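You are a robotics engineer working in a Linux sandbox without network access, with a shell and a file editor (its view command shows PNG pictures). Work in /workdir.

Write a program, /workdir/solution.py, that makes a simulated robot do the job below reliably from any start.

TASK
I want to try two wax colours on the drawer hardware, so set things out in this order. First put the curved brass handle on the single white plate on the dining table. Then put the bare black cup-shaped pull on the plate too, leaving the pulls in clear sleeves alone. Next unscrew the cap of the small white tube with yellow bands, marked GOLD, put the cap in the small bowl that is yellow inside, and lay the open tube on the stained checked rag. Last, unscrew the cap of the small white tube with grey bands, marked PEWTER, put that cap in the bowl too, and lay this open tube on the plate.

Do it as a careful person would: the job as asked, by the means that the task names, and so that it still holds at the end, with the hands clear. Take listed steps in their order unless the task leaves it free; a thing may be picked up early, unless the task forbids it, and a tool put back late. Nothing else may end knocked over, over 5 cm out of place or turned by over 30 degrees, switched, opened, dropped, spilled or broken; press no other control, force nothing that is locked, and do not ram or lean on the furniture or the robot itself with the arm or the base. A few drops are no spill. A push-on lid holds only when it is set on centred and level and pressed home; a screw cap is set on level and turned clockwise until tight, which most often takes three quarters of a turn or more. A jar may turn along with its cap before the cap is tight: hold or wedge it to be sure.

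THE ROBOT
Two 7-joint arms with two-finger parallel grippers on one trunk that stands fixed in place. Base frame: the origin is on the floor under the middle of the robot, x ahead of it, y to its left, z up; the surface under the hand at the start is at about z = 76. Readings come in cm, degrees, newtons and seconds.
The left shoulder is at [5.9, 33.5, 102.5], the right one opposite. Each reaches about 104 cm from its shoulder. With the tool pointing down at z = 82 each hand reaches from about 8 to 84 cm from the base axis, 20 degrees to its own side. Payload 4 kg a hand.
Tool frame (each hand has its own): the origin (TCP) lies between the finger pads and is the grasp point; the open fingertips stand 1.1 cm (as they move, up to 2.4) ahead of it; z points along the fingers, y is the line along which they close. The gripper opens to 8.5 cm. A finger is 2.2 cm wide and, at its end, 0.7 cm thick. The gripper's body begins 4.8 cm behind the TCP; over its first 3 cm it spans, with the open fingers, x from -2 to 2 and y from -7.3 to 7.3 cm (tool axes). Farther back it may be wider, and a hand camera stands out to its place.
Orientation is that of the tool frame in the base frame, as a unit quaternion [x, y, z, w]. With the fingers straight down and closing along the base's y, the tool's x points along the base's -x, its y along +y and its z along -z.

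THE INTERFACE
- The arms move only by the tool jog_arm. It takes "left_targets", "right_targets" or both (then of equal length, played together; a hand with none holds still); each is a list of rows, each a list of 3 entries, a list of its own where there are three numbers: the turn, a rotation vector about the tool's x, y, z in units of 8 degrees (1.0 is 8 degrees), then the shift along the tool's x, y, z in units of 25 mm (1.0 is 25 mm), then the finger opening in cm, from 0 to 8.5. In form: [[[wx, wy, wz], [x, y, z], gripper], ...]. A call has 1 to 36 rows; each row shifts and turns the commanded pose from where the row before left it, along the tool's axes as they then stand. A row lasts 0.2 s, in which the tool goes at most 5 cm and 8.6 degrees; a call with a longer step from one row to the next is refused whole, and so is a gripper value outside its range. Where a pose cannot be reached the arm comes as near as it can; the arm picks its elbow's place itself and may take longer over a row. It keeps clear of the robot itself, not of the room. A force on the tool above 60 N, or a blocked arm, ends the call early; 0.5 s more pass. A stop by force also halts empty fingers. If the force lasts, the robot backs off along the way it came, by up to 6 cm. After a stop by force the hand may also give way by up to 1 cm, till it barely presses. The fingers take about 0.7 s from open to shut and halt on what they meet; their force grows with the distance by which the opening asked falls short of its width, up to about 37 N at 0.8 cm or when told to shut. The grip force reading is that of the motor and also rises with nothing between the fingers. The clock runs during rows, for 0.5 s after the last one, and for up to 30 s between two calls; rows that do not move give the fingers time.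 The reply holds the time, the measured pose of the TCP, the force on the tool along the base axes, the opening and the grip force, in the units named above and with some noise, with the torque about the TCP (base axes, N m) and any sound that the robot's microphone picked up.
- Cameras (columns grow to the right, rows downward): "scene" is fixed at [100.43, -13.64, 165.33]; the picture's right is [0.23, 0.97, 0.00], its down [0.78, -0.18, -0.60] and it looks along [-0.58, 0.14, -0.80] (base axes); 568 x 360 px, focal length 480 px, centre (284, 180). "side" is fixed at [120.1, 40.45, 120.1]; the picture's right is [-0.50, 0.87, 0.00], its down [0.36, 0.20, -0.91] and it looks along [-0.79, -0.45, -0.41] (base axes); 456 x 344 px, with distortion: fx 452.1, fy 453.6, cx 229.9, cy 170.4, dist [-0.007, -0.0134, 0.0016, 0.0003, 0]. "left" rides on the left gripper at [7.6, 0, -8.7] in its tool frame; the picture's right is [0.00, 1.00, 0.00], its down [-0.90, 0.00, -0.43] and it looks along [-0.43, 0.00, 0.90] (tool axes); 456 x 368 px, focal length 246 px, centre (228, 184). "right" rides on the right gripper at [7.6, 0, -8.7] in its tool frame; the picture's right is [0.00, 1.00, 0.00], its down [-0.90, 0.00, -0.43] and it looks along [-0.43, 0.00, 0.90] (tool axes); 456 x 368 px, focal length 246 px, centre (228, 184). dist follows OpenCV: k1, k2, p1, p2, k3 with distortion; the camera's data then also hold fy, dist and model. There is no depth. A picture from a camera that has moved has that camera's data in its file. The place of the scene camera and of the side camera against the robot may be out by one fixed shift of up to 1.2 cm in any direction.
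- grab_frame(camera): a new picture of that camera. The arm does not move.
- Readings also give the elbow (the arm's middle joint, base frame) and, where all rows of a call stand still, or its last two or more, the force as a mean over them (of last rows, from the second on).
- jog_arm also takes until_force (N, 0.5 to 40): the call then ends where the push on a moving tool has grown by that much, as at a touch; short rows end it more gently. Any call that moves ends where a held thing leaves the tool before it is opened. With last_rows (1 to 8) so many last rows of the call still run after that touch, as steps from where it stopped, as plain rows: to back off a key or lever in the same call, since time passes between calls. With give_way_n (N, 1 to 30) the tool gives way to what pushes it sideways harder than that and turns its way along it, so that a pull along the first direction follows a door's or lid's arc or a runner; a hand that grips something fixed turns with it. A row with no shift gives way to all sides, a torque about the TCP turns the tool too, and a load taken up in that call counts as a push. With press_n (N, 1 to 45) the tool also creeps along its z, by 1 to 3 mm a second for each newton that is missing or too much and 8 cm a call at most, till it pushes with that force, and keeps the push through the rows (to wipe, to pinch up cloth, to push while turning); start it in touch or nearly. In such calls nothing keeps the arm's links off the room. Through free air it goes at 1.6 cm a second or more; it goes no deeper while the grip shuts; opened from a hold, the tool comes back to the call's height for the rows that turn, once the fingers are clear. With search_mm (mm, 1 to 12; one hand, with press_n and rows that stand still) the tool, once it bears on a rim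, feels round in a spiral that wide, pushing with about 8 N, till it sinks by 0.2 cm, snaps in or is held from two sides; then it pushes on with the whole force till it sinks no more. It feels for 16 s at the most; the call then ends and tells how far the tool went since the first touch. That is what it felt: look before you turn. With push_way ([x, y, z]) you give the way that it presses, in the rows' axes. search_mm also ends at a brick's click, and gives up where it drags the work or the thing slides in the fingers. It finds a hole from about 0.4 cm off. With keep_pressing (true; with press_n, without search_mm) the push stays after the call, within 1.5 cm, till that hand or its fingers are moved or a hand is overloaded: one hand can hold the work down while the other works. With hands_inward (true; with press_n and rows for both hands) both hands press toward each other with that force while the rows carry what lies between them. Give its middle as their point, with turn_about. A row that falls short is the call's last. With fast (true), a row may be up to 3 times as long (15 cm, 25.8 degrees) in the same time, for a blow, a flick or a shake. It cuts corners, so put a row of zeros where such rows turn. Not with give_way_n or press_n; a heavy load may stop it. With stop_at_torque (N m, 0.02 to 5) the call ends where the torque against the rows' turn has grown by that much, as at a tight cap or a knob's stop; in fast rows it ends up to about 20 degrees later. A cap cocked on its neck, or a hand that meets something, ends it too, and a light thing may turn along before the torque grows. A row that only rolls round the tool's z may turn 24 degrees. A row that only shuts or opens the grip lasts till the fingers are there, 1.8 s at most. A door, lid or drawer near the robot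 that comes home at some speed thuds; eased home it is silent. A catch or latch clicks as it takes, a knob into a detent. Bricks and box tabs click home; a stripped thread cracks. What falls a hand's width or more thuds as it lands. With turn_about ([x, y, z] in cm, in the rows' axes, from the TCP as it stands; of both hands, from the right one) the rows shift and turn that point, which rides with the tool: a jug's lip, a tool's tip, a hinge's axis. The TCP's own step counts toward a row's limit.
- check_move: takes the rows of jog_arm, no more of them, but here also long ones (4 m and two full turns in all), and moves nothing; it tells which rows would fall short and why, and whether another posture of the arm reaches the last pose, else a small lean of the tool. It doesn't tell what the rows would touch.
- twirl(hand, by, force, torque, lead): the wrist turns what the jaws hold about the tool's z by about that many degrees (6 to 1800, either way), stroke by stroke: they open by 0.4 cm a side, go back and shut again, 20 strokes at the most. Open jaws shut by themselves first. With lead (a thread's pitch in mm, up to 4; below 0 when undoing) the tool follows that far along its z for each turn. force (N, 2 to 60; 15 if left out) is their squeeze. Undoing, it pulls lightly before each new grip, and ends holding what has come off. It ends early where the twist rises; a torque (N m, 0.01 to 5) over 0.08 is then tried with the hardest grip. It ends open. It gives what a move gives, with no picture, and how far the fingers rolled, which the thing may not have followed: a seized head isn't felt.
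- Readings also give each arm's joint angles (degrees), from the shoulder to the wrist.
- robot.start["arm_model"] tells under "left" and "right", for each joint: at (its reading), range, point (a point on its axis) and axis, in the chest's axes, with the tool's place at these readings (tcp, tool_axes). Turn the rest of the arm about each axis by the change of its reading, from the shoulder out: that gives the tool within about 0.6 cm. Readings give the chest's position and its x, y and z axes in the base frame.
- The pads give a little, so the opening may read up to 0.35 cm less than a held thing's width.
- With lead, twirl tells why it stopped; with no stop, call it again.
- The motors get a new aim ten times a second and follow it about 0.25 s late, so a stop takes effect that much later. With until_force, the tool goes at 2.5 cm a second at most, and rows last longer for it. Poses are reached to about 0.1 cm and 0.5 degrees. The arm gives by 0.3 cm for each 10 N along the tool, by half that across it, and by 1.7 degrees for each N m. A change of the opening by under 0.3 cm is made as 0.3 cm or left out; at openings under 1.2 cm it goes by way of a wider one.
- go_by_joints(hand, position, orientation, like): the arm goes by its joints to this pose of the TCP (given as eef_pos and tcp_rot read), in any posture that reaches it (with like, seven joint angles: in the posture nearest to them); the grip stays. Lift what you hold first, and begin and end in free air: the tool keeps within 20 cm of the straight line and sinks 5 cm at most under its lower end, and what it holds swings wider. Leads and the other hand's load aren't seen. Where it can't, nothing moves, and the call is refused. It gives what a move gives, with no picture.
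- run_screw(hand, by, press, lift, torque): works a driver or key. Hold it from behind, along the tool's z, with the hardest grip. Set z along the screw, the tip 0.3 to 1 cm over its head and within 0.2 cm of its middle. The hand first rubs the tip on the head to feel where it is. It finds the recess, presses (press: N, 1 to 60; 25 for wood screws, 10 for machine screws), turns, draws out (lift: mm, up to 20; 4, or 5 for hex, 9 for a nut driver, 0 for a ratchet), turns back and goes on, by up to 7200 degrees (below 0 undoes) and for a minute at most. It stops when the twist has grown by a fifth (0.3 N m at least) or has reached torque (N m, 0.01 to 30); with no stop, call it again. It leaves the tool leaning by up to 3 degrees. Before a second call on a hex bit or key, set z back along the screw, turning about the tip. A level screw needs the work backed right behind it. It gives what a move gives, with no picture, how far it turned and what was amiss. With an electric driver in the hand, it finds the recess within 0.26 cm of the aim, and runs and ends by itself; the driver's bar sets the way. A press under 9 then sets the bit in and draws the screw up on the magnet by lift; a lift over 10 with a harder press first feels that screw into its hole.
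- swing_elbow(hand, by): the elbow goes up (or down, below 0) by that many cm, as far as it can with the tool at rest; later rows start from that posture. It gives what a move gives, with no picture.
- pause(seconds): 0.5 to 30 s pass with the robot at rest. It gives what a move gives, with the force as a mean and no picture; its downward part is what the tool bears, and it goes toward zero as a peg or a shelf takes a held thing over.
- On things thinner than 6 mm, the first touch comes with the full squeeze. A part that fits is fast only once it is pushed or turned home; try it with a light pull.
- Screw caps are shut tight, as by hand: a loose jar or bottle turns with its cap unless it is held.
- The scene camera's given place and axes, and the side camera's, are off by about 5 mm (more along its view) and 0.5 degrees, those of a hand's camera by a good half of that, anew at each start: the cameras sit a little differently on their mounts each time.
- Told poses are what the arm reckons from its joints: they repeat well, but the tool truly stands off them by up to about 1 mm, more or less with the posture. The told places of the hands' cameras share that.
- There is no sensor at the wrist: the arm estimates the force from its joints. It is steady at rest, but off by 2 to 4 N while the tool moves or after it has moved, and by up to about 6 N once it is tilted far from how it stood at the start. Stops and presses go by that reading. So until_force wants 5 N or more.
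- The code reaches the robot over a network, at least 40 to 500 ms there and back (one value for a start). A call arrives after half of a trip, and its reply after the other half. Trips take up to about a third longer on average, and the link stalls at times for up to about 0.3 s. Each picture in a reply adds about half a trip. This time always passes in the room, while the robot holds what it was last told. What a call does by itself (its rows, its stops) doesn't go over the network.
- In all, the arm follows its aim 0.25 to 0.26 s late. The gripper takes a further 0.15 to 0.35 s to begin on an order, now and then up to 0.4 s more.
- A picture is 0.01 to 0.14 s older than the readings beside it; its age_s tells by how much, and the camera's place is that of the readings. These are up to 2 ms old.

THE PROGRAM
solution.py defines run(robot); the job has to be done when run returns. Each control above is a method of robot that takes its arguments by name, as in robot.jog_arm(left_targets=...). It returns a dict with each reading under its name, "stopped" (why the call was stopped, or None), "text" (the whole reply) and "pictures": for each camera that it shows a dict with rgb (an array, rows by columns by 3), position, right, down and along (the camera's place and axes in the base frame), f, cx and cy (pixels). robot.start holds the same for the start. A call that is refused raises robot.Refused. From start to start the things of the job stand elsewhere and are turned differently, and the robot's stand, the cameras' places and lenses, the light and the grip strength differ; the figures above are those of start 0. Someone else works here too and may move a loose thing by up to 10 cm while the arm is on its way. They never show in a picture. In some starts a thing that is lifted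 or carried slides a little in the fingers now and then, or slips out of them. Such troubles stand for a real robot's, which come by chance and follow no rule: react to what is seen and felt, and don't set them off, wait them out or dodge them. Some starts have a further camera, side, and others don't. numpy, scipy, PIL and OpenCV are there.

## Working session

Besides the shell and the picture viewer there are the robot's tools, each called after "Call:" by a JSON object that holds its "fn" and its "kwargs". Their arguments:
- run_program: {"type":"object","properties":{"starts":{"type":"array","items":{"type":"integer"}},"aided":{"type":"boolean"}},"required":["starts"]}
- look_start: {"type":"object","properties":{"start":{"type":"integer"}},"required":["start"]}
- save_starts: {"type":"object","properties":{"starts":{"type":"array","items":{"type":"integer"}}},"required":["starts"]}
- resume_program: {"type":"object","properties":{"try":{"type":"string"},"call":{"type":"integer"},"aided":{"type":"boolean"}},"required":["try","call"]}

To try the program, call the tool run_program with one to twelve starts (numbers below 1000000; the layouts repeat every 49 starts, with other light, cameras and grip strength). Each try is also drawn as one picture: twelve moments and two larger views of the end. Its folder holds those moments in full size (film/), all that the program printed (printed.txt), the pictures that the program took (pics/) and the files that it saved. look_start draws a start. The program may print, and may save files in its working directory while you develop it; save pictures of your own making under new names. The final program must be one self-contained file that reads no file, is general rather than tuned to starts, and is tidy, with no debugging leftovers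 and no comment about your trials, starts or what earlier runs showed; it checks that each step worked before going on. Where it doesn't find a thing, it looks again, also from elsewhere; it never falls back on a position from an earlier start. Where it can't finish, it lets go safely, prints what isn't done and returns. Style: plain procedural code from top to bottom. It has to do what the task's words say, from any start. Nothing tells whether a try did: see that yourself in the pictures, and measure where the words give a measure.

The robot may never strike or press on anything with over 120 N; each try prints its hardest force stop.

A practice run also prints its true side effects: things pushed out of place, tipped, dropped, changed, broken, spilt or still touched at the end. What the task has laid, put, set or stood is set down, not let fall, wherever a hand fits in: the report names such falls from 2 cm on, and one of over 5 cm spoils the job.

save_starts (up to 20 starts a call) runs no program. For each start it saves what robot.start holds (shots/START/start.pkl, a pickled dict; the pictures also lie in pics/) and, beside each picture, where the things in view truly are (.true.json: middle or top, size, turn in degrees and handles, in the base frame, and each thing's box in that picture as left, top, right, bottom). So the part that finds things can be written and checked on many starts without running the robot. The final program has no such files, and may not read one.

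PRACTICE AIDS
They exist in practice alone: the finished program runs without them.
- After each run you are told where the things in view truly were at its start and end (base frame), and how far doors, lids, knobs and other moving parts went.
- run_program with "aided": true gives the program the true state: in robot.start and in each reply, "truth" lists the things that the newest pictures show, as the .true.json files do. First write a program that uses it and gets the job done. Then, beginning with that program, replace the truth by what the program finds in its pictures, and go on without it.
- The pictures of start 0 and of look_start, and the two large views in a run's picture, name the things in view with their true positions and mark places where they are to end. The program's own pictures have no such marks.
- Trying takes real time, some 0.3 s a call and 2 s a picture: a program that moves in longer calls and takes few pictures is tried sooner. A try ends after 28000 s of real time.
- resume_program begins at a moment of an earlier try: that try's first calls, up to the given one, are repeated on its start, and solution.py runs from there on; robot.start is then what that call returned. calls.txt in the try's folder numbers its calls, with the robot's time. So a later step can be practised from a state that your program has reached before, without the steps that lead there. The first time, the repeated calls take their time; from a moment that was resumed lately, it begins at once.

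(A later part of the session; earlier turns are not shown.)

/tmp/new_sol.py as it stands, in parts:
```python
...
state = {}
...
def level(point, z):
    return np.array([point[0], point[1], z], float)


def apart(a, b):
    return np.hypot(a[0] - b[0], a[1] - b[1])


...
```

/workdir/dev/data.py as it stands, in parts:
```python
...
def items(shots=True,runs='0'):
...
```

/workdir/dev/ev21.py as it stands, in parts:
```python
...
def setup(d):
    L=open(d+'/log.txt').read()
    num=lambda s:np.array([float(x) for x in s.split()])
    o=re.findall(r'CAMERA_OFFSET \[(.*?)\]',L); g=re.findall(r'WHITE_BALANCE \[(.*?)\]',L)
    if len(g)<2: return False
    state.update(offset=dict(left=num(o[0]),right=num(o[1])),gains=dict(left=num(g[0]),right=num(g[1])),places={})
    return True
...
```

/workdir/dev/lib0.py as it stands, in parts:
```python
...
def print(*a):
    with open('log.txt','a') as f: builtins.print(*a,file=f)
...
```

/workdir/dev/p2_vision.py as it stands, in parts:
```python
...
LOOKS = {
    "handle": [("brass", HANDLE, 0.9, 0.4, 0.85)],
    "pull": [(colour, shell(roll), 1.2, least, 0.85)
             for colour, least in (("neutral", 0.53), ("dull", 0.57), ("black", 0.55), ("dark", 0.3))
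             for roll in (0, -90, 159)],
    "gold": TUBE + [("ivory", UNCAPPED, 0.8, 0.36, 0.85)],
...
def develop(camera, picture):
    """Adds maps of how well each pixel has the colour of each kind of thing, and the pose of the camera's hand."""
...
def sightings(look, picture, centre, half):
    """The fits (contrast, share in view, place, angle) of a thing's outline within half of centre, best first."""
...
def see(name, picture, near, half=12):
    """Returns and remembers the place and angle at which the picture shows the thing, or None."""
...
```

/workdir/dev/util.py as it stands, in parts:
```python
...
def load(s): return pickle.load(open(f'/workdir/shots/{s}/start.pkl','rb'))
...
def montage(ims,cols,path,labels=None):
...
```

Call:
{"fn": "run_program", "kwargs": {"starts": [39,40,41,42,43,44,45,46,47,48]}}

```text
start 39: the program ran to its end; ended at 352 s after 162 calls; force stops 0; side effects: none; picture: runs/046_start39/film.png
truly, at the start (base frame, cm): curved brass handle middle [53.3, 7.7, 76.5], turned -60.0 degrees; tea plate middle [37.2, 2.9, 77.0], turned -97.0 degrees; cup pull middle [61.8, 29.0, 77.1], turned -85.0 degrees; gold wax tube middle [46.6, -13.6, 76.7], turned 110.0 degrees; small bowl middle [32.7, -55.5, 78.3], turned 26.0 degrees; checked rag middle [42.9, 23.0, 76.3], its own corners [[37.8, 31.7, 76.8], [35.5, 21.0, 76.3], [52.7, 15.3, 76.1], [53.7, 19.9, 76.6]], 100% lying open; pewter wax tube middle [45.3, -24.0, 76.7], turned 120.0 degrees; tube cap middle [48.6, -22.1, 77.2], turned 120.0 degrees; tube cap middle [50.1, -12.3, 77.2], turned 110.0 degrees; pull sleeve middle [62.0, -24.3, 77.0], its own corners [[65.4, -16.6, 76.8], [56.2, -17.8, 76.4], [59.2, -32.1, 77.0], [67.3, -30.7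, 77.0]], 92% lying open; wrapped cup pull middle [62.2, -25.4, 77.2], turned 100.0 degrees; pull sleeve middle [62.7, -6.8, 77.0], its own corners [[55.8, -11.7, 76.9], [64.4, -15.2, 76.4], [69.0, -1.4, 77.0], [61.2, 1.5, 77.0]], 93% lying open; wrapped cup pull middle [63.0, -5.7, 77.2], turned -110.0 degrees; empty sleeve middle [56.0, -42.8, 76.1], its own corners [[52.7, -51.1, 76.2], [61.9, -49.5, 76.3], [59.2, -34.8, 76.1], [50.2, -36.4, 76.3]], 100% lying open; pull sleeve middle [73.3, -40.0, 77.0], its own corners [[65.3, -37.2, 76.8], [67.3, -46.3, 76.4], [81.3, -42.1, 77.0], [79.2, -34.1, 77.1]], 92% lying open; wrapped cup pull middle [74.4, -39.6, 77.2], turned -165.0 degrees
truly, at the end (base frame, cm): curved brass handle middle [41.9, 3.0, 78.0], turned -88.0 degrees; tea plate middle [37.2, 2.9, 77.0], turned -97.0 degrees; cup pull middle [34.0, 2.8, 77.6], turned 92.0 degrees; gold wax tube middle [43.8, 22.1, 76.9], turned -122.0 degrees; small bowl middle [32.7, -55.5, 78.3], turned 26.0 degrees; checked rag middle [42.9, 23.0, 76.3], its own corners [[37.7, 31.6, 76.9], [35.5, 21.0, 76.3], [52.7, 15.3, 76.1], [53.7, 19.9, 76.8]], 100% lying open; pewter wax tube middle [39.7, 2.9, 77.2], turned -175.0 degrees; empty sleeve middle [56.0, -42.8, 76.1], its own corners [[52.7, -51.1, 76.2], [61.9, -49.5, 76.3], [59.2, -34.8, 76.1], [50.2, -36.4, 76.3]], 100% lying open; tube cap middle [33.9, -55.0, 77.4], turned -161.0 degrees; tube cap middle [31.5, -55.8, 77.4], turned -161.0 degrees; wrapped cup pull middle [62.2, -25.4, 77.2], turned 100.0 degrees; pull sleeve middle [62.0, -24.3, 77.0], its own corners [[65.4, -16.6, 76.8], [56.2, -17.8, 76.4], [59.2, -32.1, 77.0], [67.3, -30.7, 77.0]], 92% lying open; pull sleeve middle [73.3, -40.0, 77.0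], its own corners [[65.3, -37.2, 76.8], [67.3, -46.3, 76.4], [81.3, -42.1, 77.0], [79.2, -34.1, 77.1]], 92% lying open; wrapped cup pull middle [74.4, -39.6, 77.2], turned -165.0 degrees; pull sleeve middle [62.7, -6.8, 77.0], its own corners [[55.8, -11.7, 76.9], [64.4, -15.2, 76.4], [69.0, -1.4, 77.0], [61.2, 1.5, 77.0]], 93% lying open; machine screw middle [69.7, -58.1, 76.3], turned -20.0 degrees

start 40: the program ran to its end; ended at 324 s after 165 calls; force stops 0; side effects: none; picture: runs/046_start40/film.png
truly, at the start (base frame, cm): curved brass handle middle [75.3, 8.4, 76.5], turned 177.0 degrees; tea plate middle [40.0, 8.0, 77.0], turned -90.0 degrees; cup pull middle [60.8, 12.8, 77.1], turned -90.0 degrees; gold wax tube middle [46.6, -8.6, 76.7], turned 110.0 degrees; small bowl middle [35.3, -43.3, 78.3], turned -28.0 degrees; checked rag middle [42.9, 28.0, 76.3], its own corners [[37.8, 36.7, 76.8], [35.5, 26.0, 76.3], [52.8, 20.3, 76.1], [53.7, 24.9, 76.6]], 100% lying open; pewter wax tube middle [45.3, -19.0, 76.7], turned 120.0 degrees; tube cap middle [48.5, -17.1, 77.2], turned 120.0 degrees; tube cap middle [50.1, -7.3, 77.2], turned 110.0 degrees; machine screw middle [75.2, 14.5, 76.4], turned 37.0 degrees; machine screw middle [75.8, 14.2, 76.4], turned -142.0 degrees; screw bag middle [75.8, 14.1, 76.4], its own corners [[79.0, 13.6, 76.2], [77.1, 17.1, 76.2], [72.8, 14.5, 76.5], [74.4, 11.4, 76.5]], 98% lying open; pull sleeve middle [61.9, -19.3, 77.0], its own corners [[65.4, -11.6, 76.8], [56.2, -12.8, 76.4], [59.2, -27.1, 77.0], [67.3, -25.7, 77.0]], 92% lying open; wrapped cup pull middle [62.2, -20.4, 77.2], turned 100.0 degrees; pull sleeve middle [62.7, -1.8, 77.0], its own corners [[55.8, -6.7,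 76.9], [64.4, -10.3, 76.4], [69.0, 3.6, 77.0], [61.2, 6.4, 77.0]], 93% lying open; wrapped cup pull middle [63.0, -0.7, 77.2], turned -110.0 degrees
truly, at the end (base frame, cm): curved brass handle middle [44.7, 7.7, 78.0], turned -90.0 degrees; tea plate middle [40.0, 8.0, 77.0], turned -90.0 degrees; cup pull middle [37.0, 7.9, 77.6], turned 91.0 degrees; gold wax tube middle [43.2, 27.0, 76.9], turned -116.0 degrees; small bowl middle [35.3, -43.3, 78.3], turned -28.0 degrees; checked rag middle [42.9, 28.0, 76.3], its own corners [[37.8, 36.6, 76.9], [35.5, 26.0, 76.2], [52.8, 20.3, 76.1], [53.7, 24.9, 76.8]], 100% lying open; pewter wax tube middle [42.9, 8.0, 77.2], turned 180.0 degrees; tube cap middle [36.3, -42.2, 77.4], turned -139.0 degrees; tube cap middle [34.3, -44.0, 77.4], turned -137.0 degrees; empty sleeve middle [56.0, -37.8, 76.1], its own corners [[52.7, -46.2, 76.2], [61.9, -44.5, 76.3], [59.2, -29.8, 76.1], [50.2, -31.4, 76.3]], 100% lying open; wrapped cup pull middle [62.2, -20.4, 77.2], turned 100.0 degrees; pull sleeve middle [61.9, -19.3, 77.0], its own corners [[65.4, -11.6, 76.8], [56.2, -12.8, 76.4], [59.2, -27.1, 77.0], [67.3, -25.7, 77.0]], 92% lying open; pull sleeve middle [73.2, -35.0, 77.0], its own corners [[65.3, -32.2, 76.8], [67.3, -41.4, 76.4], [81.3, -37.1, 77.0], [79.2, -29.2, 77.1]], 92% lying open; wrapped cup pull middle [74.3, -34.7, 77.2], turned -165.0 degrees; machine screw middle [69.7, -53.1, 76.3], turned -20.0 degrees; machine screw middle [69.8, -56.4, 76.3], turned 8.0 degrees

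start 41: the program ran to its end; ended at 293 s after 156 calls; force stops 0; side effects: none; picture: runs/046_start41/film.png
truly, at the start (base frame, cm): curved brass handle middle [60.1, 6.2, 76.5], turned -20.0 degrees; tea plate middle [37.6, -0.4, 77.0], turned 86.0 degrees; cup pull middle [57.7, 25.7, 77.1], turned 120.0 degrees; gold wax tube middle [46.6, -13.6, 76.7], turned 110.0 degrees; small bowl middle [40.8, -38.2, 78.3], turned -148.0 degrees; checked rag middle [42.9, 23.0, 76.3], its own corners [[37.8, 31.7, 76.8], [35.5, 21.0, 76.3], [52.7, 15.3, 76.1], [53.7, 19.9, 76.6]], 100% lying open; pewter wax tube middle [45.3, -24.0, 76.7], turned 120.0 degrees; tube cap middle [48.6, -22.1, 77.2], turned 120.0 degrees; tube cap middle [50.1, -12.3, 77.2], turned 110.0 degrees; pull sleeve middle [62.0, -24.3, 77.0], its own corners [[65.4, -16.6, 76.8], [56.2, -17.8, 76.4], [59.2, -32.1, 77.0], [67.3, -30.7, 77.0]], 92% lying open; wrapped cup pull middle [62.2, -25.4, 77.2], turned 100.0 degrees; pull sleeve middle [62.7, -6.8, 77.0], its own corners [[55.8, -11.7, 76.9], [64.4, -15.2, 76.4], [69.0, -1.4, 77.0], [61.2, 1.5, 77.0]], 93% lying open; wrapped cup pull middle [63.0, -5.7, 77.2], turned -110.0 degrees; screw bag middle [75.8, 9.2, 76.4], its own corners [[79.0, 8.6, 76.2], [77.1, 12.1, 76.2], [72.8, 9.5, 76.5], [74.4, 6.5, 76.5]], 98% lying open; empty sleeve middle [56.0, -42.8, 76.1], its own corners [[52.7, -51.1, 76.2], [61.9, -49.5, 76.3], [59.2, -34.8, 76.1], [50.2, -36.4, 76.3]], 100% lying open
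truly, at the end (base frame, cm): curved brass handle middle [42.2, -0.4, 78.0], turned -95.0 degrees; tea plate middle [37.6, -0.4, 77.0], turned 86.0 degrees; cup pull middle [34.4, -0.3, 77.6], turned 88.0 degrees; gold wax tube middle [43.6, 21.8, 76.9], turned -122.0 degrees; small bowl middle [40.8, -38.2, 78.3], turned -148.0 degrees; checked rag middle [42.9, 23.0, 76.3], its own corners [[37.8, 31.6, 76.9], [35.5, 21.0, 76.3], [52.7, 15.3, 76.1], [53.7, 19.9, 76.7]], 100% lying open; pewter wax tube middle [40.0, -0.1, 77.2], turned -176.0 degrees; tube cap middle [41.7, -37.1, 77.4], turned -126.0 degrees; tube cap middle [40.0, -39.3, 77.4], turned -126.0 degrees; empty sleeve middle [56.0, -42.8, 76.1], its own corners [[52.7, -51.1, 76.2], [61.9, -49.5, 76.3], [59.2, -34.8, 76.1], [50.2, -36.4, 76.3]], 100% lying open; wrapped cup pull middle [62.2, -25.4, 77.2], turned 100.0 degrees; pull sleeve middle [62.0, -24.3, 77.0], its own corners [[65.4, -16.6, 76.8], [56.2, -17.8, 76.4], [59.2, -32.1, 77.0], [67.3, -30.7, 77.0]], 92% lying open; pull sleeve middle [73.3, -40.0, 77.0], its own corners [[65.3, -37.2, 76.8], [67.3, -46.3, 76.4], [81.3, -42.1, 77.0], [79.2, -34.1, 77.1]], 92% lying open; wrapped cup pull middle [74.4, -39.6, 77.2], turned -165.0 degrees; pull sleeve middle [62.7, -6.8, 77.0], its own corners [[55.8, -11.7, 76.9], [64.4, -15.2, 76.4], [69.0, -1.4, 77.0], [61.2, 1.5, 77.0]], 93% lying open; machine screw middle [69.7, -58.1, 76.3], turned -20.0 degrees

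start 42: the program ran to its end; ended at 303 s after 164 calls; force stops 0; side effects: none; picture: runs/046_start42/film.png
truly, at the start (base frame, cm): curved brass handle middle [62.2, 7.7, 76.5], turned -153.0 degrees; tea plate middle [42.6, 1.4, 77.0], turned -109.0 degrees; cup pull middle [66.2, 27.3, 77.1], turned 65.0 degrees; gold wax tube middle [51.6, -13.6, 76.7], turned 110.0 degrees; small bowl middle [34.4, -34.7, 78.3], turned 130.0 degrees; checked rag middle [47.9, 23.0, 76.3], its own corners [[42.8, 31.7, 76.8], [40.5, 21.0, 76.3], [57.8, 15.3, 76.1], [58.7, 19.9, 76.6]], 100% lying open; pewter wax tube middle [50.3, -24.0, 76.7], turned 120.0 degrees; tube cap middle [53.5, -22.1, 77.2], turned 120.0 degrees; tube cap middle [55.1, -12.3, 77.2], turned 110.0 degrees; pull sleeve middle [66.9, -24.3, 77.0], its own corners [[70.4, -16.6, 76.8], [61.2, -17.8, 76.4], [64.2, -32.1, 77.0], [72.3, -30.7, 77.0]], 92% lying open; wrapped cup pull middle [67.2, -25.4, 77.2], turned 100.0 degrees; pull sleeve middle [67.7, -6.8, 77.0], its own corners [[60.8, -11.7, 76.9], [69.4, -15.3, 76.4], [74.0, -1.4, 77.0], [66.2, 1.4, 77.0]], 93% lying open; wrapped cup pull middle [68.0, -5.7, 77.2], turned -110.0 degrees; empty sleeve middle [61.0, -42.8, 76.1], its own corners [[57.7, -51.2, 76.2], [66.9, -49.5, 76.3], [64.2, -34.8, 76.1], [55.2, -36.4, 76.3]], 100% lying open; machine screw middle [80.2, 9.5, 76.4], turned 37.0 degrees; machine screw middle [80.8, 9.2, 76.4], turned -142.0 degrees
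truly, at the end (base frame, cm): curved brass handle middle [47.5, 1.2, 78.1], turned -90.0 degrees; tea plate middle [42.6, 1.4, 77.0], turned -109.0 degrees; cup pull middle [39.5, 1.3, 77.6], turned 92.0 degrees; gold wax tube middle [48.4, 21.7, 76.9], turned -116.0 degrees; small bowl middle [34.4, -34.7, 78.3], turned 130.0 degrees; checked rag middle [47.9, 23.0, 76.3], its own corners [[42.8, 31.6, 76.9], [40.5, 21.0, 76.2], [57.8, 15.3, 76.1], [58.7, 19.9, 76.8]], 100% lying open; pewter wax tube middle [45.0, 1.8, 77.5], turned 177.0 degrees; tube cap middle [35.0, -33.4, 77.4], turned -117.0 degrees; tube cap middle [33.9, -35.6, 77.4], turned -124.0 degrees; empty sleeve middle [61.0, -42.8, 76.1], its own corners [[57.7, -51.2, 76.2], [66.9, -49.5, 76.3], [64.2, -34.8, 76.1], [55.2, -36.4, 76.3]], 100% lying open; wrapped cup pull middle [67.2, -25.4, 77.2], turned 100.0 degrees; pull sleeve middle [66.9, -24.3, 77.0], its own corners [[70.4, -16.6, 76.8], [61.2, -17.8, 76.4], [64.2, -32.1, 77.0], [72.3, -30.7, 77.0]], 92% lying open; pull sleeve middle [78.2, -40.0, 77.0], its own corners [[70.3, -37.2, 76.8], [72.3, -46.4, 76.4], [86.3, -42.1, 77.0], [84.2, -34.2, 77.1]], 92% lying open; wrapped cup pull middle [79.3, -39.7, 77.2], turned -165.0 degrees

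start 43: the program ran to its end; ended at 353 s after 206 calls; force stops 0; side effects: none; picture: runs/046_start43/film.png
truly, at the start (base frame, cm): curved brass handle middle [76.4, 16.0, 76.5], turned -3.0 degrees; tea plate middle [38.7, 1.2, 77.0], turned 0.0 degrees; cup pull middle [68.3, 27.6, 77.1], turned 117.0 degrees; gold wax tube middle [51.6, -13.6, 76.7], turned 110.0 degrees; small bowl middle [48.6, -39.6, 78.3], turned 92.0 degrees; checked rag middle [47.9, 23.0, 76.3], its own corners [[42.8, 31.7, 76.8], [40.5, 21.0, 76.3], [57.7, 15.3, 76.1], [58.7, 19.9, 76.6]], 100% lying open; pewter wax tube middle [50.3, -24.0, 76.7], turned 120.0 degrees; tube cap middle [53.6, -22.1, 77.2], turned 120.0 degrees; tube cap middle [55.1, -12.3, 77.2], turned 110.0 degrees; pull sleeve middle [67.0, -24.3, 77.0], its own corners [[70.4, -16.6, 76.8], [61.2, -17.8, 76.4], [64.2, -32.1, 77.0], [72.3, -30.7, 77.0]], 92% lying open; wrapped cup pull middle [67.2, -25.4, 77.2], turned 100.0 degrees; pull sleeve middle [67.7, -6.8, 77.0], its own corners [[60.8, -11.7, 76.9], [69.4, -15.2, 76.4], [74.0, -1.4, 77.0], [66.2, 1.5, 77.0]], 93% lying open; wrapped cup pull middle [68.0, -5.7, 77.2], turned -110.0 degrees; empty sleeve middle [61.0, -42.8, 76.1], its own corners [[57.7, -51.1, 76.2], [66.9, -49.5, 76.3], [64.2, -34.8, 76.1], [55.2, -36.4, 76.3]], 100% lying open; pull sleeve middle [78.3, -40.0, 77.0], its own corners [[70.3, -37.2, 76.8], [72.3, -46.3, 76.4], [86.3, -42.1, 77.0], [84.2, -34.1, 77.1]], 92% lying open; wrapped cup pull middle [79.4, -39.6, 77.2], turned -165.0 degrees
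truly, at the end (base frame, cm): curved brass handle middle [43.7, 1.1, 78.1], turned -91.0 degrees; tea plate middle [38.7, 1.2, 77.0], turned 0.0 degrees; cup pull middle [35.6, 0.9, 77.6], turned 95.0 degrees; gold wax tube middle [47.4, -9.7, 76.7], turned 77.0 degrees; small bowl middle [48.6, -39.6, 78.3], turned 92.0 degrees; checked rag middle [47.9, 23.0, 76.3], its own corners [[42.8, 31.7, 76.8], [40.5, 21.0, 76.3], [57.7, 15.3, 76.1], [58.7, 19.9, 76.6]], 100% lying open; pewter wax tube middle [50.3, -24.0, 76.7], turned 120.0 degrees; tube cap middle [53.6, -22.1, 77.2], turned 120.0 degrees; empty sleeve middle [61.0, -42.8, 76.1], its own corners [[57.7, -51.1, 76.2], [66.9, -49.5, 76.3], [64.2, -34.8, 76.1], [55.2, -36.4, 76.3]], 100% lying open; tube cap middle [48.6, -14.6, 76.7], turned -133.0 degrees; wrapped cup pull middle [67.2, -25.4, 77.2], turned 100.0 degrees; pull sleeve middle [67.0, -24.3, 77.0], its own corners [[70.4, -16.6, 76.8], [61.2, -17.8, 76.4], [64.2, -32.1, 77.0], [72.3, -30.7, 77.0]], 92% lying open; pull sleeve middle [78.3, -40.0, 77.0], its own corners [[70.3, -37.2, 76.8], [72.3, -46.3, 76.4], [86.3, -42.1, 77.0], [84.2, -34.1, 77.1]], 92% lying open
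Stopped: could not get over the bowl. Not done: GOLD cap in the bowl, open GOLD tube on the rag, PEWTER cap in the bowl, open PEWTER tube on the plate.

start 44: the program ran to its end; ended at 378 s after 185 calls; force stops 0; side effects: none; picture: runs/046_start44/film.png
truly, at the start (base frame, cm): curved brass handle middle [65.7, 3.3, 76.5], turned -36.0 degrees; tea plate middle [36.5, -3.0, 77.0], turned 167.0 degrees; cup pull middle [76.5, -5.8, 77.1], turned -97.0 degrees; gold wax tube middle [46.6, -18.6, 76.7], turned 110.0 degrees; small bowl middle [40.5, -44.4, 78.3], turned 92.0 degrees; checked rag middle [42.9, 18.0, 76.3], its own corners [[37.8, 26.7, 76.8], [35.5, 16.0, 76.3], [52.7, 10.3, 76.1], [53.7, 14.9, 76.6]], 100% lying open; pewter wax tube middle [45.3, -29.0, 76.7], turned 120.0 degrees; tube cap middle [48.6, -27.1, 77.2], turned 120.0 degrees; tube cap middle [50.1, -17.3, 77.2], turned 110.0 degrees; pull sleeve middle [62.0, -29.3, 77.0], its own corners [[65.4, -21.6, 76.8], [56.2, -22.8, 76.4], [59.2, -37.1, 77.0], [67.3, -35.7, 77.0]], 92% lying open; wrapped cup pull middle [62.2, -30.4, 77.2], turned 100.0 degrees; pull sleeve middle [62.7, -11.8, 77.0], its own corners [[55.8, -16.7, 76.9], [64.4, -20.2, 76.4], [69.0, -6.4, 77.0], [61.2, -3.5, 77.0]], 93% lying open; wrapped cup pull middle [63.0, -10.7, 77.2], turned -110.0 degrees; empty sleeve middle [56.0, -47.8, 76.1], its own corners [[52.7, -56.1, 76.2], [61.9, -54.5, 76.3], [59.2, -39.8, 76.1], [50.2, -41.4, 76.3]], 100% lying open; screw bag middle [75.8, 4.2, 76.4], its own corners [[79.0, 3.6, 76.2], [77.1, 7.1, 76.2], [72.8, 4.5, 76.5], [74.4, 1.5, 76.5]], 98% lying open; pull sleeve middle [73.3, -45.0, 77.0], its own corners [[65.3, -42.2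, 76.8], [67.3, -51.3, 76.4], [81.3, -47.1, 77.0], [79.2, -39.1, 77.1]], 92% lying open
truly, at the end (base frame, cm): curved brass handle middle [41.3, -2.6, 78.1], turned -90.0 degrees; tea plate middle [36.5, -3.0, 77.0], turned 167.0 degrees; cup pull middle [34.0, -3.7, 77.6], turned 98.0 degrees; gold wax tube middle [43.3, 16.7, 76.9], turned -116.0 degrees; small bowl middle [40.5, -44.4, 78.3], turned 92.0 degrees; checked rag middle [42.9, 18.0, 76.3], its own corners [[37.8, 26.6, 76.9], [35.5, 16.0, 76.3], [52.7, 10.3, 76.1], [53.7, 14.9, 76.8]], 100% lying open; pewter wax tube middle [39.8, -2.7, 77.3], turned 178.0 degrees; tube cap middle [41.5, -43.5, 77.4], turned -138.0 degrees; tube cap middle [39.6, -45.4, 77.4], turned -137.0 degrees; empty sleeve middle [56.0, -47.8, 76.1], its own corners [[52.7, -56.1, 76.2], [61.9, -54.5, 76.3], [59.2, -39.8, 76.1], [50.2, -41.4, 76.3]], 100% lying open; pull sleeve middle [62.0, -29.3, 77.0], its own corners [[65.4, -21.6, 76.8], [56.2, -22.8, 76.4], [59.2, -37.1, 77.0], [67.3, -35.7, 77.0]], 92% lying open; wrapped cup pull middle [62.2, -30.4, 77.2], turned 100.0 degrees; pull sleeve middle [62.7, -11.8, 77.0], its own corners [[55.8, -16.7, 76.9], [64.4, -20.2, 76.4], [69.0, -6.4, 77.0], [61.2, -3.5, 77.0]], 93% lying open; pull sleeve middle [73.3, -45.0, 77.0], its own corners [[65.3, -42.2, 76.8], [67.3, -51.3, 76.4], [81.3, -47.1, 77.0], [79.2, -39.1, 77.1]], 92% lying open; wrapped cup pull middle [63.0, -10.7, 77.2], turned -110.0 degrees; wrapped cup pull middle [74.4, -44.6, 77.2], turned -165.0 degrees

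start 45: the program ran to its end; ended at 350 s after 161 calls; force stops 0; side effects: none; picture: runs/046_start45/film.png
truly, at the start (base frame, cm): curved brass handle middle [59.6, 11.3, 76.5], turned 180.0 degrees; tea plate middle [38.8, 1.4, 77.0], turned 8.0 degrees; cup pull middle [70.3, 23.1, 77.1], turned -83.0 degrees; gold wax tube middle [51.6, -13.6, 76.7], turned 110.0 degrees; small bowl middle [47.6, -49.5, 78.3], turned 86.0 degrees; checked rag middle [47.9, 23.0, 76.3], its own corners [[42.8, 31.7, 76.8], [40.5, 21.0, 76.3], [57.8, 15.3, 76.1], [58.7, 19.9, 76.6]], 100% lying open; pewter wax tube middle [50.3, -24.0, 76.7], turned 120.0 degrees; tube cap middle [53.5, -22.1, 77.2], turned 120.0 degrees; tube cap middle [55.1, -12.3, 77.2], turned 110.0 degrees; pull sleeve middle [66.9, -24.3, 77.0], its own corners [[70.4, -16.6, 76.8], [61.2, -17.8, 76.4], [64.2, -32.1, 77.0], [72.3, -30.7, 77.0]], 92% lying open; wrapped cup pull middle [67.2, -25.4, 77.2], turned 100.0 degrees; pull sleeve middle [67.7, -6.8, 77.0], its own corners [[60.8, -11.7, 76.9], [69.4, -15.3, 76.4], [74.0, -1.4, 77.0], [66.2, 1.4, 77.0]], 93% lying open; wrapped cup pull middle [68.0, -5.7, 77.2], turned -110.0 degrees; empty sleeve middle [61.0, -42.8, 76.1], its own corners [[57.7, -51.2, 76.2], [66.9, -49.5, 76.3], [64.2, -34.8, 76.1], [55.2, -36.4, 76.3]], 100% lying open; pull sleeve middle [78.2, -40.0, 77.0], its own corners [[70.3, -37.2, 76.8], [72.3, -46.4, 76.4], [86.3, -42.1, 77.0], [84.2, -34.2, 77.1]], 92% lying open; wrapped cup pull middle [79.3, -39.7, 77.2], turned -165.0 degrees
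truly, at the end (base frame, cm): curved brass handle middle [43.6, 1.4, 78.1], turned -91.0 degrees; tea plate middle [38.8, 1.4, 77.0], turned 8.0 degrees; cup pull middle [36.1, 0.9, 77.6], turned 96.0 degrees; gold wax tube middle [47.9, 21.7, 76.9], turned -116.0 degrees; small bowl middle [47.6, -49.5, 78.3], turned 86.0 degrees; checked rag middle [47.9, 23.0, 76.3], its own corners [[42.8, 31.6, 76.9], [40.5, 21.0, 76.3], [57.8, 15.3, 76.1], [58.7, 19.9, 76.7]], 100% lying open; pewter wax tube middle [41.7, 2.0, 77.5], turned 176.0 degrees; tube cap middle [48.9, -48.5, 77.4], turned -133.0 degrees; tube cap middle [46.8, -50.0, 77.4], turned -139.0 degrees; empty sleeve middle [61.0, -42.8, 76.1], its own corners [[57.7, -51.2, 76.2], [66.9, -49.5, 76.3], [64.2, -34.8, 76.1], [55.2, -36.4, 76.3]], 100% lying open; wrapped cup pull middle [67.2, -25.4, 77.2], turned 100.0 degrees; pull sleeve middle [66.9, -24.3, 77.0], its own corners [[70.4, -16.6, 76.8], [61.2, -17.8, 76.4], [64.2, -32.1, 77.0], [72.3, -30.7, 77.0]], 92% lying open; pull sleeve middle [78.2, -40.0, 77.0], its own corners [[70.3, -37.2, 76.8], [72.3, -46.4, 76.4], [86.3, -42.1, 77.0], [84.2, -34.2, 77.1]], 92% lying open; wrapped cup pull middle [79.3, -39.7, 77.2], turned -165.0 degrees

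start 46: the program ran to its end; ended at 365 s after 174 calls; force stops 0; side effects: none; picture: runs/046_start46/film.png
truly, at the start (base frame, cm): curved brass handle middle [53.1, 7.4, 76.5], turned -87.0 degrees; tea plate middle [37.3, 6.7, 77.0], turned 11.0 degrees; cup pull middle [76.5, 6.1, 77.1], turned 5.0 degrees; gold wax tube middle [46.6, -8.6, 76.7], turned 110.0 degrees; small bowl middle [28.4, -44.9, 78.3], turned -175.0 degrees; checked rag middle [42.9, 28.0, 76.3], its own corners [[37.8, 36.7, 76.8], [35.5, 26.0, 76.3], [52.8, 20.3, 76.1], [53.7, 24.9, 76.6]], 100% lying open; pewter wax tube middle [45.3, -19.0, 76.7], turned 120.0 degrees; tube cap middle [48.5, -17.1, 77.2], turned 120.0 degrees; pull sleeve middle [61.9, -19.3, 77.0], its own corners [[65.4, -11.6, 76.8], [56.2, -12.8, 76.4], [59.2, -27.1, 77.0], [67.3, -25.7, 77.0]], 92% lying open; wrapped cup pull middle [62.2, -20.4, 77.2], turned 100.0 degrees; tube cap middle [50.1, -7.3, 77.2], turned 110.0 degrees; empty sleeve middle [56.0, -37.8, 76.1], its own corners [[52.7, -46.2, 76.2], [61.9, -44.5, 76.3], [59.2, -29.8, 76.1], [50.2, -31.4, 76.3]], 100% lying open; machine screw middle [75.2, 14.5, 76.4], turned 37.0 degrees; pull sleeve middle [62.7, -1.8, 77.0], its own corners [[55.8, -6.7, 76.9], [64.4, -10.3, 76.4], [69.0, 3.6, 77.0], [61.2, 6.4, 77.0]], 93% lying open; machine screw middle [75.8, 14.2, 76.4], turned -142.0 degrees; screw bag middle [75.8, 14.1, 76.4], its own corners [[79.0, 13.6, 76.2], [77.1, 17.1, 76.2], [72.8, 14.5, 76.5], [74.4, 11.4, 76.5]], 98% lying open
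truly, at the end (base frame, cm): curved brass handle middle [42.5, 6.6, 78.1], turned -90.0 degrees; tea plate middle [37.3, 6.7, 77.0], turned 11.0 degrees; cup pull middle [35.1, 7.1, 77.6], turned 89.0 degrees; gold wax tube middle [43.4, 27.1, 76.9], turned -114.0 degrees; small bowl middle [28.4, -44.9, 78.3], turned -175.0 degrees; checked rag middle [42.9, 28.0, 76.3], its own corners [[37.8, 36.6, 76.9], [35.5, 26.0, 76.2], [52.8, 20.3, 76.1], [53.7, 24.9, 76.8]], 100% lying open; pewter wax tube middle [41.0, 6.4, 77.2], turned -177.0 degrees; tube cap middle [29.4, -44.1, 77.4], turned -151.0 degrees; empty sleeve middle [56.0, -37.8, 76.1], its own corners [[52.7, -46.2, 76.2], [61.9, -44.5, 76.3], [59.2, -29.8, 76.1], [50.2, -31.4, 76.3]], 100% lying open; tube cap middle [27.3, -45.6, 77.4], turned -151.0 degrees; wrapped cup pull middle [62.2, -20.4, 77.2], turned 100.0 degrees; pull sleeve middle [61.9, -19.3, 77.0], its own corners [[65.4, -11.6, 76.8], [56.2, -12.8, 76.4], [59.2, -27.1, 77.0], [67.3, -25.7, 77.0]], 92% lying open; pull sleeve middle [73.2, -35.0, 77.0], its own corners [[65.3, -32.2, 76.8], [67.3, -41.4, 76.4], [81.3, -37.1, 77.0], [79.2, -29.2, 77.1]], 92% lying open; wrapped cup pull middle [74.3, -34.7, 77.2], turned -165.0 degrees; machine screw middle [69.7, -53.1, 76.3], turned -20.0 degrees; machine screw middle [69.8, -56.4, 76.3], turned 8.0 degrees

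start 47: the program ran to its end; ended at 414 s after 180 calls; force stops 0; side effects: none; picture: runs/046_start47/film.png
truly, at the start (base frame, cm): curved brass handle middle [58.9, 24.3, 76.5], turned 176.0 degrees; tea plate middle [30.1, -6.8, 77.0], turned -1.0 degrees; cup pull middle [66.0, 11.8, 77.1], turned -53.0 degrees; gold wax tube middle [46.6, -13.6, 76.7], turned 110.0 degrees; small bowl middle [29.2, -55.1, 78.3], turned 41.0 degrees; checked rag middle [42.9, 23.0, 76.3], its own corners [[37.8, 31.7, 76.8], [35.5, 21.0, 76.3], [52.8, 15.3, 76.1], [53.7, 19.9, 76.6]], 100% lying open; pewter wax tube middle [45.3, -24.0, 76.7], turned 120.0 degrees; tube cap middle [50.1, -12.3, 77.2], turned 110.0 degrees; tube cap middle [48.5, -22.1, 77.2], turned 120.0 degrees; pull sleeve middle [61.9, -24.3, 77.0], its own corners [[65.4, -16.6, 76.8], [56.2, -17.8, 76.4], [59.2, -32.1, 77.0], [67.3, -30.7, 77.0]], 92% lying open; wrapped cup pull middle [62.2, -25.4, 77.2], turned 100.0 degrees; pull sleeve middle [62.7, -6.8, 77.0], its own corners [[55.8, -11.7, 76.9], [64.4, -15.3, 76.4], [69.0, -1.4, 77.0], [61.2, 1.4, 77.0]], 93% lying open; wrapped cup pull middle [63.0, -5.7, 77.2], turned -110.0 degrees; empty sleeve middle [56.0, -42.8, 76.1], its own corners [[52.7, -51.2, 76.2], [61.9, -49.5, 76.3], [59.2, -34.8, 76.1], [50.2, -36.4, 76.3]], 100% lying open; machine screw middle [75.2, 9.5, 76.4], turned 37.0 degrees; pull sleeve middle [73.2, -40.0, 77.0], its own corners [[65.3, -37.2, 76.8], [67.3, -46.4, 76.4], [81.3, -42.1, 77.0], [79.2, -34.2, 77.1]], 92% lying open
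truly, at the end (base frame, cm): curved brass handle middle [34.7, -6.9, 78.0], turned -90.0 degrees; tea plate middle [30.1, -6.8, 77.0], turned -1.0 degrees; cup pull middle [27.1, -6.7, 77.6], turned 88.0 degrees; gold wax tube middle [43.0, 20.2, 76.9], turned -124.0 degrees; small bowl middle [29.2, -55.1, 78.3], turned 41.0 degrees; checked rag middle [42.9, 23.0, 76.3], its own corners [[37.8, 31.6, 76.8], [35.5, 21.0, 76.3], [52.8, 15.3, 76.1], [53.7, 19.9, 76.6]], 100% lying open; pewter wax tube middle [32.5, -6.8, 77.2], turned -175.0 degrees; empty sleeve middle [56.0, -42.8, 76.1], its own corners [[52.7, -51.2, 76.2], [61.9, -49.5, 76.3], [59.2, -34.8, 76.1], [50.2, -36.4, 76.3]], 100% lying open; tube cap middle [30.4, -54.8, 77.4], turned -165.0 degrees; wrapped cup pull middle [62.2, -25.4, 77.2], turned 100.0 degrees; pull sleeve middle [61.9, -24.3, 77.0], its own corners [[65.4, -16.6, 76.8], [56.2, -17.8, 76.4], [59.2, -32.1, 77.0], [67.3, -30.7, 77.0]], 92% lying open; tube cap middle [28.1, -55.5, 77.4], turned 53.0 degrees; pull sleeve middle [73.2, -40.0, 77.0], its own corners [[65.3, -37.2, 76.8], [67.3, -46.4, 76.4], [81.3, -42.1, 77.0], [79.2, -34.2, 77.1]], 92% lying open; wrapped cup pull middle [74.3, -39.7, 77.2], turned -165.0 degrees; pull sleeve middle [62.7, -6.8, 77.0], its own corners [[55.8, -11.7, 76.9], [64.4, -15.3, 76.4], [69.0, -1.4, 77.0], [61.2, 1.4, 77.0]], 93% lying open; machine screw middle [69.7, -58.1, 76.3], turned -20.0 degrees

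start 48: the program ran to its end; ended at 368 s after 185 calls; force stops 0; side effects: none; picture: runs/046_start48/film.png
truly, at the start (base frame, cm): curved brass handle middle [58.2, 7.6, 76.5], turned 178.0 degrees; tea plate middle [33.7, -2.8, 77.0], turned 107.0 degrees; cup pull middle [59.8, 19.3, 77.1], turned -14.0 degrees; gold wax tube middle [46.6, -18.6, 76.7], turned 110.0 degrees; small bowl middle [33.2, -57.9, 78.3], turned -116.0 degrees; checked rag middle [42.9, 18.0, 76.3], its own corners [[37.8, 26.7, 76.8], [35.5, 16.0, 76.3], [52.7, 10.3, 76.1], [53.7, 14.9, 76.6]], 100% lying open; pewter wax tube middle [45.3, -29.0, 76.7], turned 120.0 degrees; tube cap middle [48.6, -27.1, 77.2], turned 120.0 degrees; pull sleeve middle [62.0, -29.3, 77.0], its own corners [[65.4, -21.6, 76.8], [56.2, -22.8, 76.4], [59.2, -37.1, 77.0], [67.3, -35.7, 77.0]], 92% lying open; tube cap middle [50.1, -17.3, 77.2], turned 110.0 degrees; wrapped cup pull middle [62.2, -30.4, 77.2], turned 100.0 degrees; pull sleeve middle [62.7, -11.8, 77.0], its own corners [[55.8, -16.7, 76.9], [64.4, -20.2, 76.4], [69.0, -6.4, 77.0], [61.2, -3.5, 77.0]], 93% lying open; wrapped cup pull middle [63.0, -10.7, 77.2], turned -110.0 degrees; empty sleeve middle [56.0, -47.8, 76.1], its own corners [[52.7, -56.1, 76.2], [61.9, -54.5, 76.3], [59.2, -39.8, 76.1], [50.2, -41.4, 76.3]], 100% lying open; pull sleeve middle [73.3, -45.0, 77.0], its own corners [[65.3, -42.2, 76.8], [67.3, -51.3, 76.4], [81.3, -47.1, 77.0], [79.2, -39.1, 77.1]], 92% lying open; wrapped cup pull middle [74.4, -44.6, 77.2], turned -165.0 degrees
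truly, at the end (base frame, cm): curved brass handle middle [38.7, -2.6, 78.1], turned -90.0 degrees; tea plate middle [33.7, -2.8, 77.0], turned 107.0 degrees; cup pull middle [30.9, -2.5, 77.6], turned 87.0 degrees; gold wax tube middle [43.0, 15.7, 76.8], turned 53.0 degrees; small bowl middle [33.2, -57.9, 78.3], turned -116.0 degrees; checked rag middle [42.9, 18.0, 76.3], its own corners [[37.8, 26.7, 76.9], [35.5, 16.0, 76.3], [52.7, 10.3, 76.1], [53.7, 14.9, 76.7]], 100% lying open; pewter wax tube middle [36.3, -3.4, 77.2], turned -179.0 degrees; empty sleeve middle [56.0, -47.8, 76.1], its own corners [[52.7, -56.1, 76.2], [61.9, -54.5, 76.3], [59.2, -39.8, 76.1], [50.2, -41.4, 76.3]], 100% lying open; pull sleeve middle [62.0, -29.3, 77.0], its own corners [[65.4, -21.6, 76.8], [56.2, -22.8, 76.4], [59.2, -37.1, 77.0], [67.3, -35.7, 77.0]], 92% lying open; wrapped cup pull middle [62.2, -30.4, 77.2], turned 100.0 degrees; tube cap middle [34.4, -57.5, 77.4], turned -162.0 degrees; tube cap middle [31.9, -58.3, 77.4], turned -138.0 degrees; pull sleeve middle [62.7, -11.8, 77.0], its own corners [[55.8, -16.7, 76.9], [64.4, -20.2, 76.4], [69.0, -6.4, 77.0], [61.2, -3.5, 77.0]], 93% lying open; pull sleeve middle [73.3, -45.0, 77.0], its own corners [[65.3, -42.2, 76.8], [67.3, -51.3, 76.4], [81.3, -47.1, 77.0], [79.2, -39.1, 77.1]], 92% lying open; wrapped cup pull middle [63.0, -10.7, 77.2], turned -110.0 degrees; wrapped cup pull middle [74.4, -44.6, 77.2], turned -165.0 degrees
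```

```bash
cd /workdir/dev; for p in p1_motion p2_vision p3_task; do cp $p.py ${p}_v46.py; done; ls ../runs/046_start43/pics | grep png | tr '\n' ' '; python - <<'E'
from util import *
from PIL import Image
fs=[f for f in sorted(glob.glob('../runs/046_start43/pics/*_right.png'))]
fs=[f for f in fs if int(os.path.basename(f)[:3])>45][:8]
montage([np.array(Image.open(f).convert('RGB')) for f in fs],4,'/workdir/view/a.png',[os.path.basename(f) for f in fs])
print(open(fs[-1][:-3]+'json').read())
E
```

```text
000_left.png 000_right.png 000_scene.png 000_side.png 003_left.png 014_left.png 024_left.png 027_left.png 036_left.png 048_left.png 052_left.png 062_left.png 064_left.png 074_left.png 077_left.png 086_left.png 118_left.png 121_right.png 122_scene.png 124_right.png 126_right.png 128_right.png 131_right.png 133_right.png 135_right.png 140_right.png 142_right.png 144_right.png 146_right.png 149_right.png 151_left.png 153_left.png 155_left.png 158_left.png 160_left.png 162_right.png 164_right.png 165_scene.png 167_right.png 169_right.png 171_right.png 173_right.png 174_scene.png 176_right.png 178_right.png 180_right.png 181_scene.png 183_right.png 185_right.png 187_right.png 189_right.png 192_right.png 194_right.png 197_right.png 199_right.png 202_right.png 204_right.png 206_right.png 208_left.png 210_left.png 212_left.png 214_left.png 217_left.png 219_right.png 222_left.png 232_right.png {"position": [50.9, -5.95, 110.59], "right": [0.0074, -1.0, -0.0013], "down": [-0.9007, -0.0071, 0.4343], "along": [-0.4343, -0.0021, -0.9008], "f": 245.6, "cx": 228.0, "cy": 184.0, "age_s": 0.031}
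```

View /workdir/view/a.png

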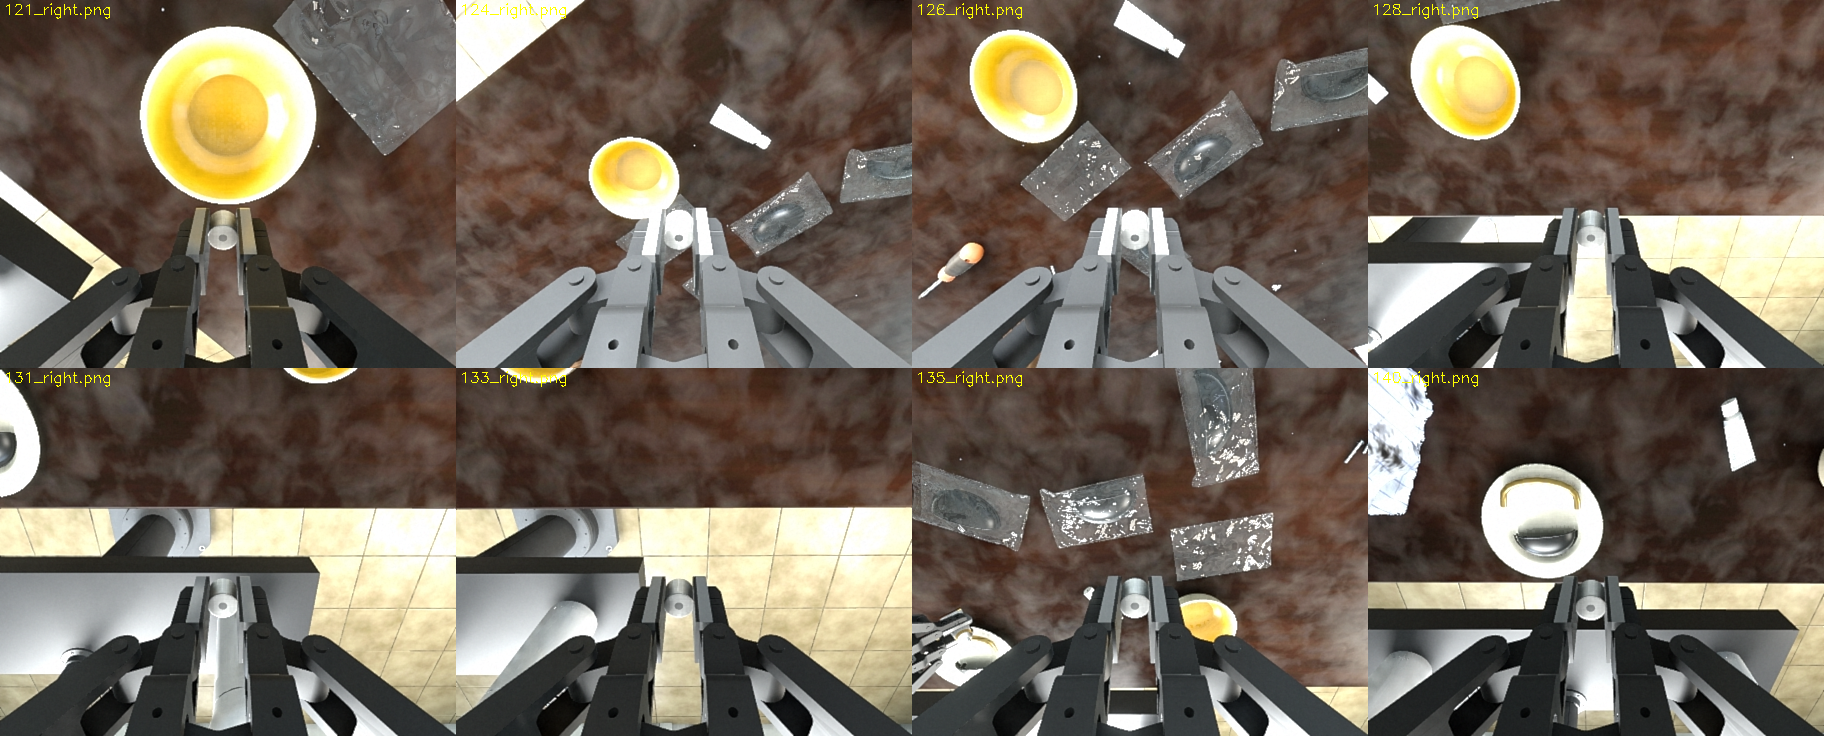

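```bash
cd /workdir/dev; cat > ev24.py <<'E'
from ev21 import *
from PIL import Image
np.set_printoptions(precision=2,suppress=True)
def raw(f):
    j=json.load(open(f[:-3]+'json')); p={k:(np.array(v) if isinstance(v,list) else v) for k,v in j.items()}
    p['rgb']=np.array(Image.open(f).convert('RGB')); return p
if __name__=='__main__':
    state.update(gains={},offset={},places={})
    for n in(121,124,126,128):
        p=develop('x',raw(f'../runs/046_start43/pics/{n}_right.png'))
        for look in [LOOKS['bowl'][0]]+[("light",np.array([(0,0,4.5,r)]),1.3,0,0) for r in(5.6,5.8,6.0)]:
            print(n,look[0],look[1][0,3],[(round(s[0],2),round(s[1],2),s[2][:2]) for s in sightings(look,p,np.array([48.6,-39.6,76]),12)[:1]])
E
python ev24.py
cat > ev25.py <<'E'
from ev21 import *
from multiprocessing import Pool
import sys, collections
cv2.setNumThreads(1)
NAMES=dict(handle='curved brass handle',pull='cup pull',gold='gold wax tube',pewter='pewter wax tube',plate='tea plate',bowl='small bowl',rag='checked rag')
TAGS={'pickup-handle':'handle','pickup-pull':'pull','pickup-gold':'gold','pickup-pewter':'pewter','carryto-plate':'plate','carryto-bowl':'bowl','carryto-rag':'rag','putcapinbowl':'bowl'}
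GAINS=[float(g) for g in sys.argv[1].split(',')]; ONLY=sys.argv[2:]
jobs=[]
for d in sorted(glob.glob('../runs/03[046]*')):
    for tag,name in TAGS.items():
        fs=sorted(glob.glob(f'{d}/*_{tag}_*.pkl'))
        if ONLY and name not in ONLY: continue
        jobs+=[(f,tag,g) for f in (fs[:1] if 'pickup' in tag else fs[-1:]) for g in GAINS]
def one(job):
    f,tag,g=job; name=TAGS[tag]
    if not setup(os.path.dirname(f)): return None
    d=pickle.load(open(f,'rb')); state['reply']=d['reply']; t={t['name']:t for t in d['reply'].get('truth',[])}
    if NAMES[name] not in t: return None
    p=develop(d['cam'],dict(d['pic'],rgb=np.uint8(np.clip(d['pic']['rgb']*g,0,255))))
    state['places']={k:(level(t[v]['centre'],76),0) for k,v in NAMES.items() if v in t and t[v]['centre'][2]<79}
    state['places'].setdefault('plate',(np.array([0,0,76.]),0))
    r=see(name,p,level(t[NAMES[name]]['centre'],76))
    return r[0] if r else np.full(3,np.nan)
if __name__=='__main__':
    R=Pool(2).map(one,jobs); ref={j[0]:r for j,r in zip(jobs,R) if j[2]==1}; S=collections.defaultdict(list)
    for j,r in zip(jobs,R):
        if r is not None: S[j[1],j[2]].append(apart(r,ref[j[0]]))
    for tag in TAGS:
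        if (tag,1) in S: print('%-14s'%tag,*['| x%.1f miss %2d/%d max %.1f'%(g,np.isnan(S[tag,g]).sum(),len(S[tag,g]),np.nanmax(S[tag,g]+[0])) for g in GAINS])
E
time python ev25.py 0.6,0.8,1,1.3,1.6,2 2>&1 | grep -v -i warn
```

```text
121 yellow 5.5 [(np.float32(0.7), np.float32(0.99), array([ 47.8, -39.4]))]
121 light 5.6 [(np.float64(0.39), np.float32(1.0), array([ 48.6, -39. ]))]
121 light 5.8 [(np.float64(0.59), np.float32(1.0), array([ 48.5, -39.2]))]
121 light 6.0 [(np.float64(0.78), np.float32(1.0), array([ 48.5, -39.4]))]
124 yellow 5.5 [(np.float32(0.22), np.float32(1.0), array([ 48.3, -39.8]))]
124 light 5.6 [(np.float64(0.25), np.float32(1.0), array([ 48. , -39.5]))]
124 light 5.8 [(np.float64(0.39), np.float32(1.0), array([ 48.2, -39.7]))]
124 light 6.0 [(np.float64(0.53), np.float32(1.0), array([ 48.4, -39.8]))]
126 yellow 5.5 [(np.float32(0.52), np.float32(1.0), array([ 48.4, -39.8]))]
126 light 5.6 [(np.float64(0.33), np.float32(1.0), array([ 48.2, -39.4]))]
126 light 5.8 [(np.float64(0.55), np.float32(1.0), array([ 48.4, -39.6]))]
126 light 6.0 [(np.float64(0.75), np.float32(1.0), array([ 48.5, -39.8]))]
128 yellow 5.5 [(np.float32(0.51), np.float32(1.0), array([ 48.5, -39.5]))]
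128 light 5.6 [(np.float64(0.35), np.float32(1.0), array([ 48.7, -39.8]))]
128 light 5.8 [(np.float64(0.64), np.float32(1.0), array([ 48.6, -39.2]))]
128 light 6.0 [(np.float64(0.83), np.float32(1.0), array([ 48.7, -39.3]))]
multiprocessing.pool.RemoteTraceback: 
"""
Traceback (most recent call last):
  File "/workdir/dev/ev25.py", line 22, in one
    r=see(name,p,level(t[NAMES[name]]['centre'],76))
  File "<string>", line 457, in see
  File "<string>", line 443, in genuine
  File "<string>", line 534, in locate
KeyError: 'first_pictures'
"""

The above exception was the direct cause of the following exception:

Traceback (most recent call last):
  File "/workdir/dev/ev25.py", line 25, in <module>
    R=Pool(2).map(one,jobs); ref={j[0]:r for j,r in zip(jobs,R) if j[2]==1}; S=collections.defaultdict(list)
KeyError: 'first_pictures'
real	0m36.508s
user	1m4.547s
sys	0m1.256s
```

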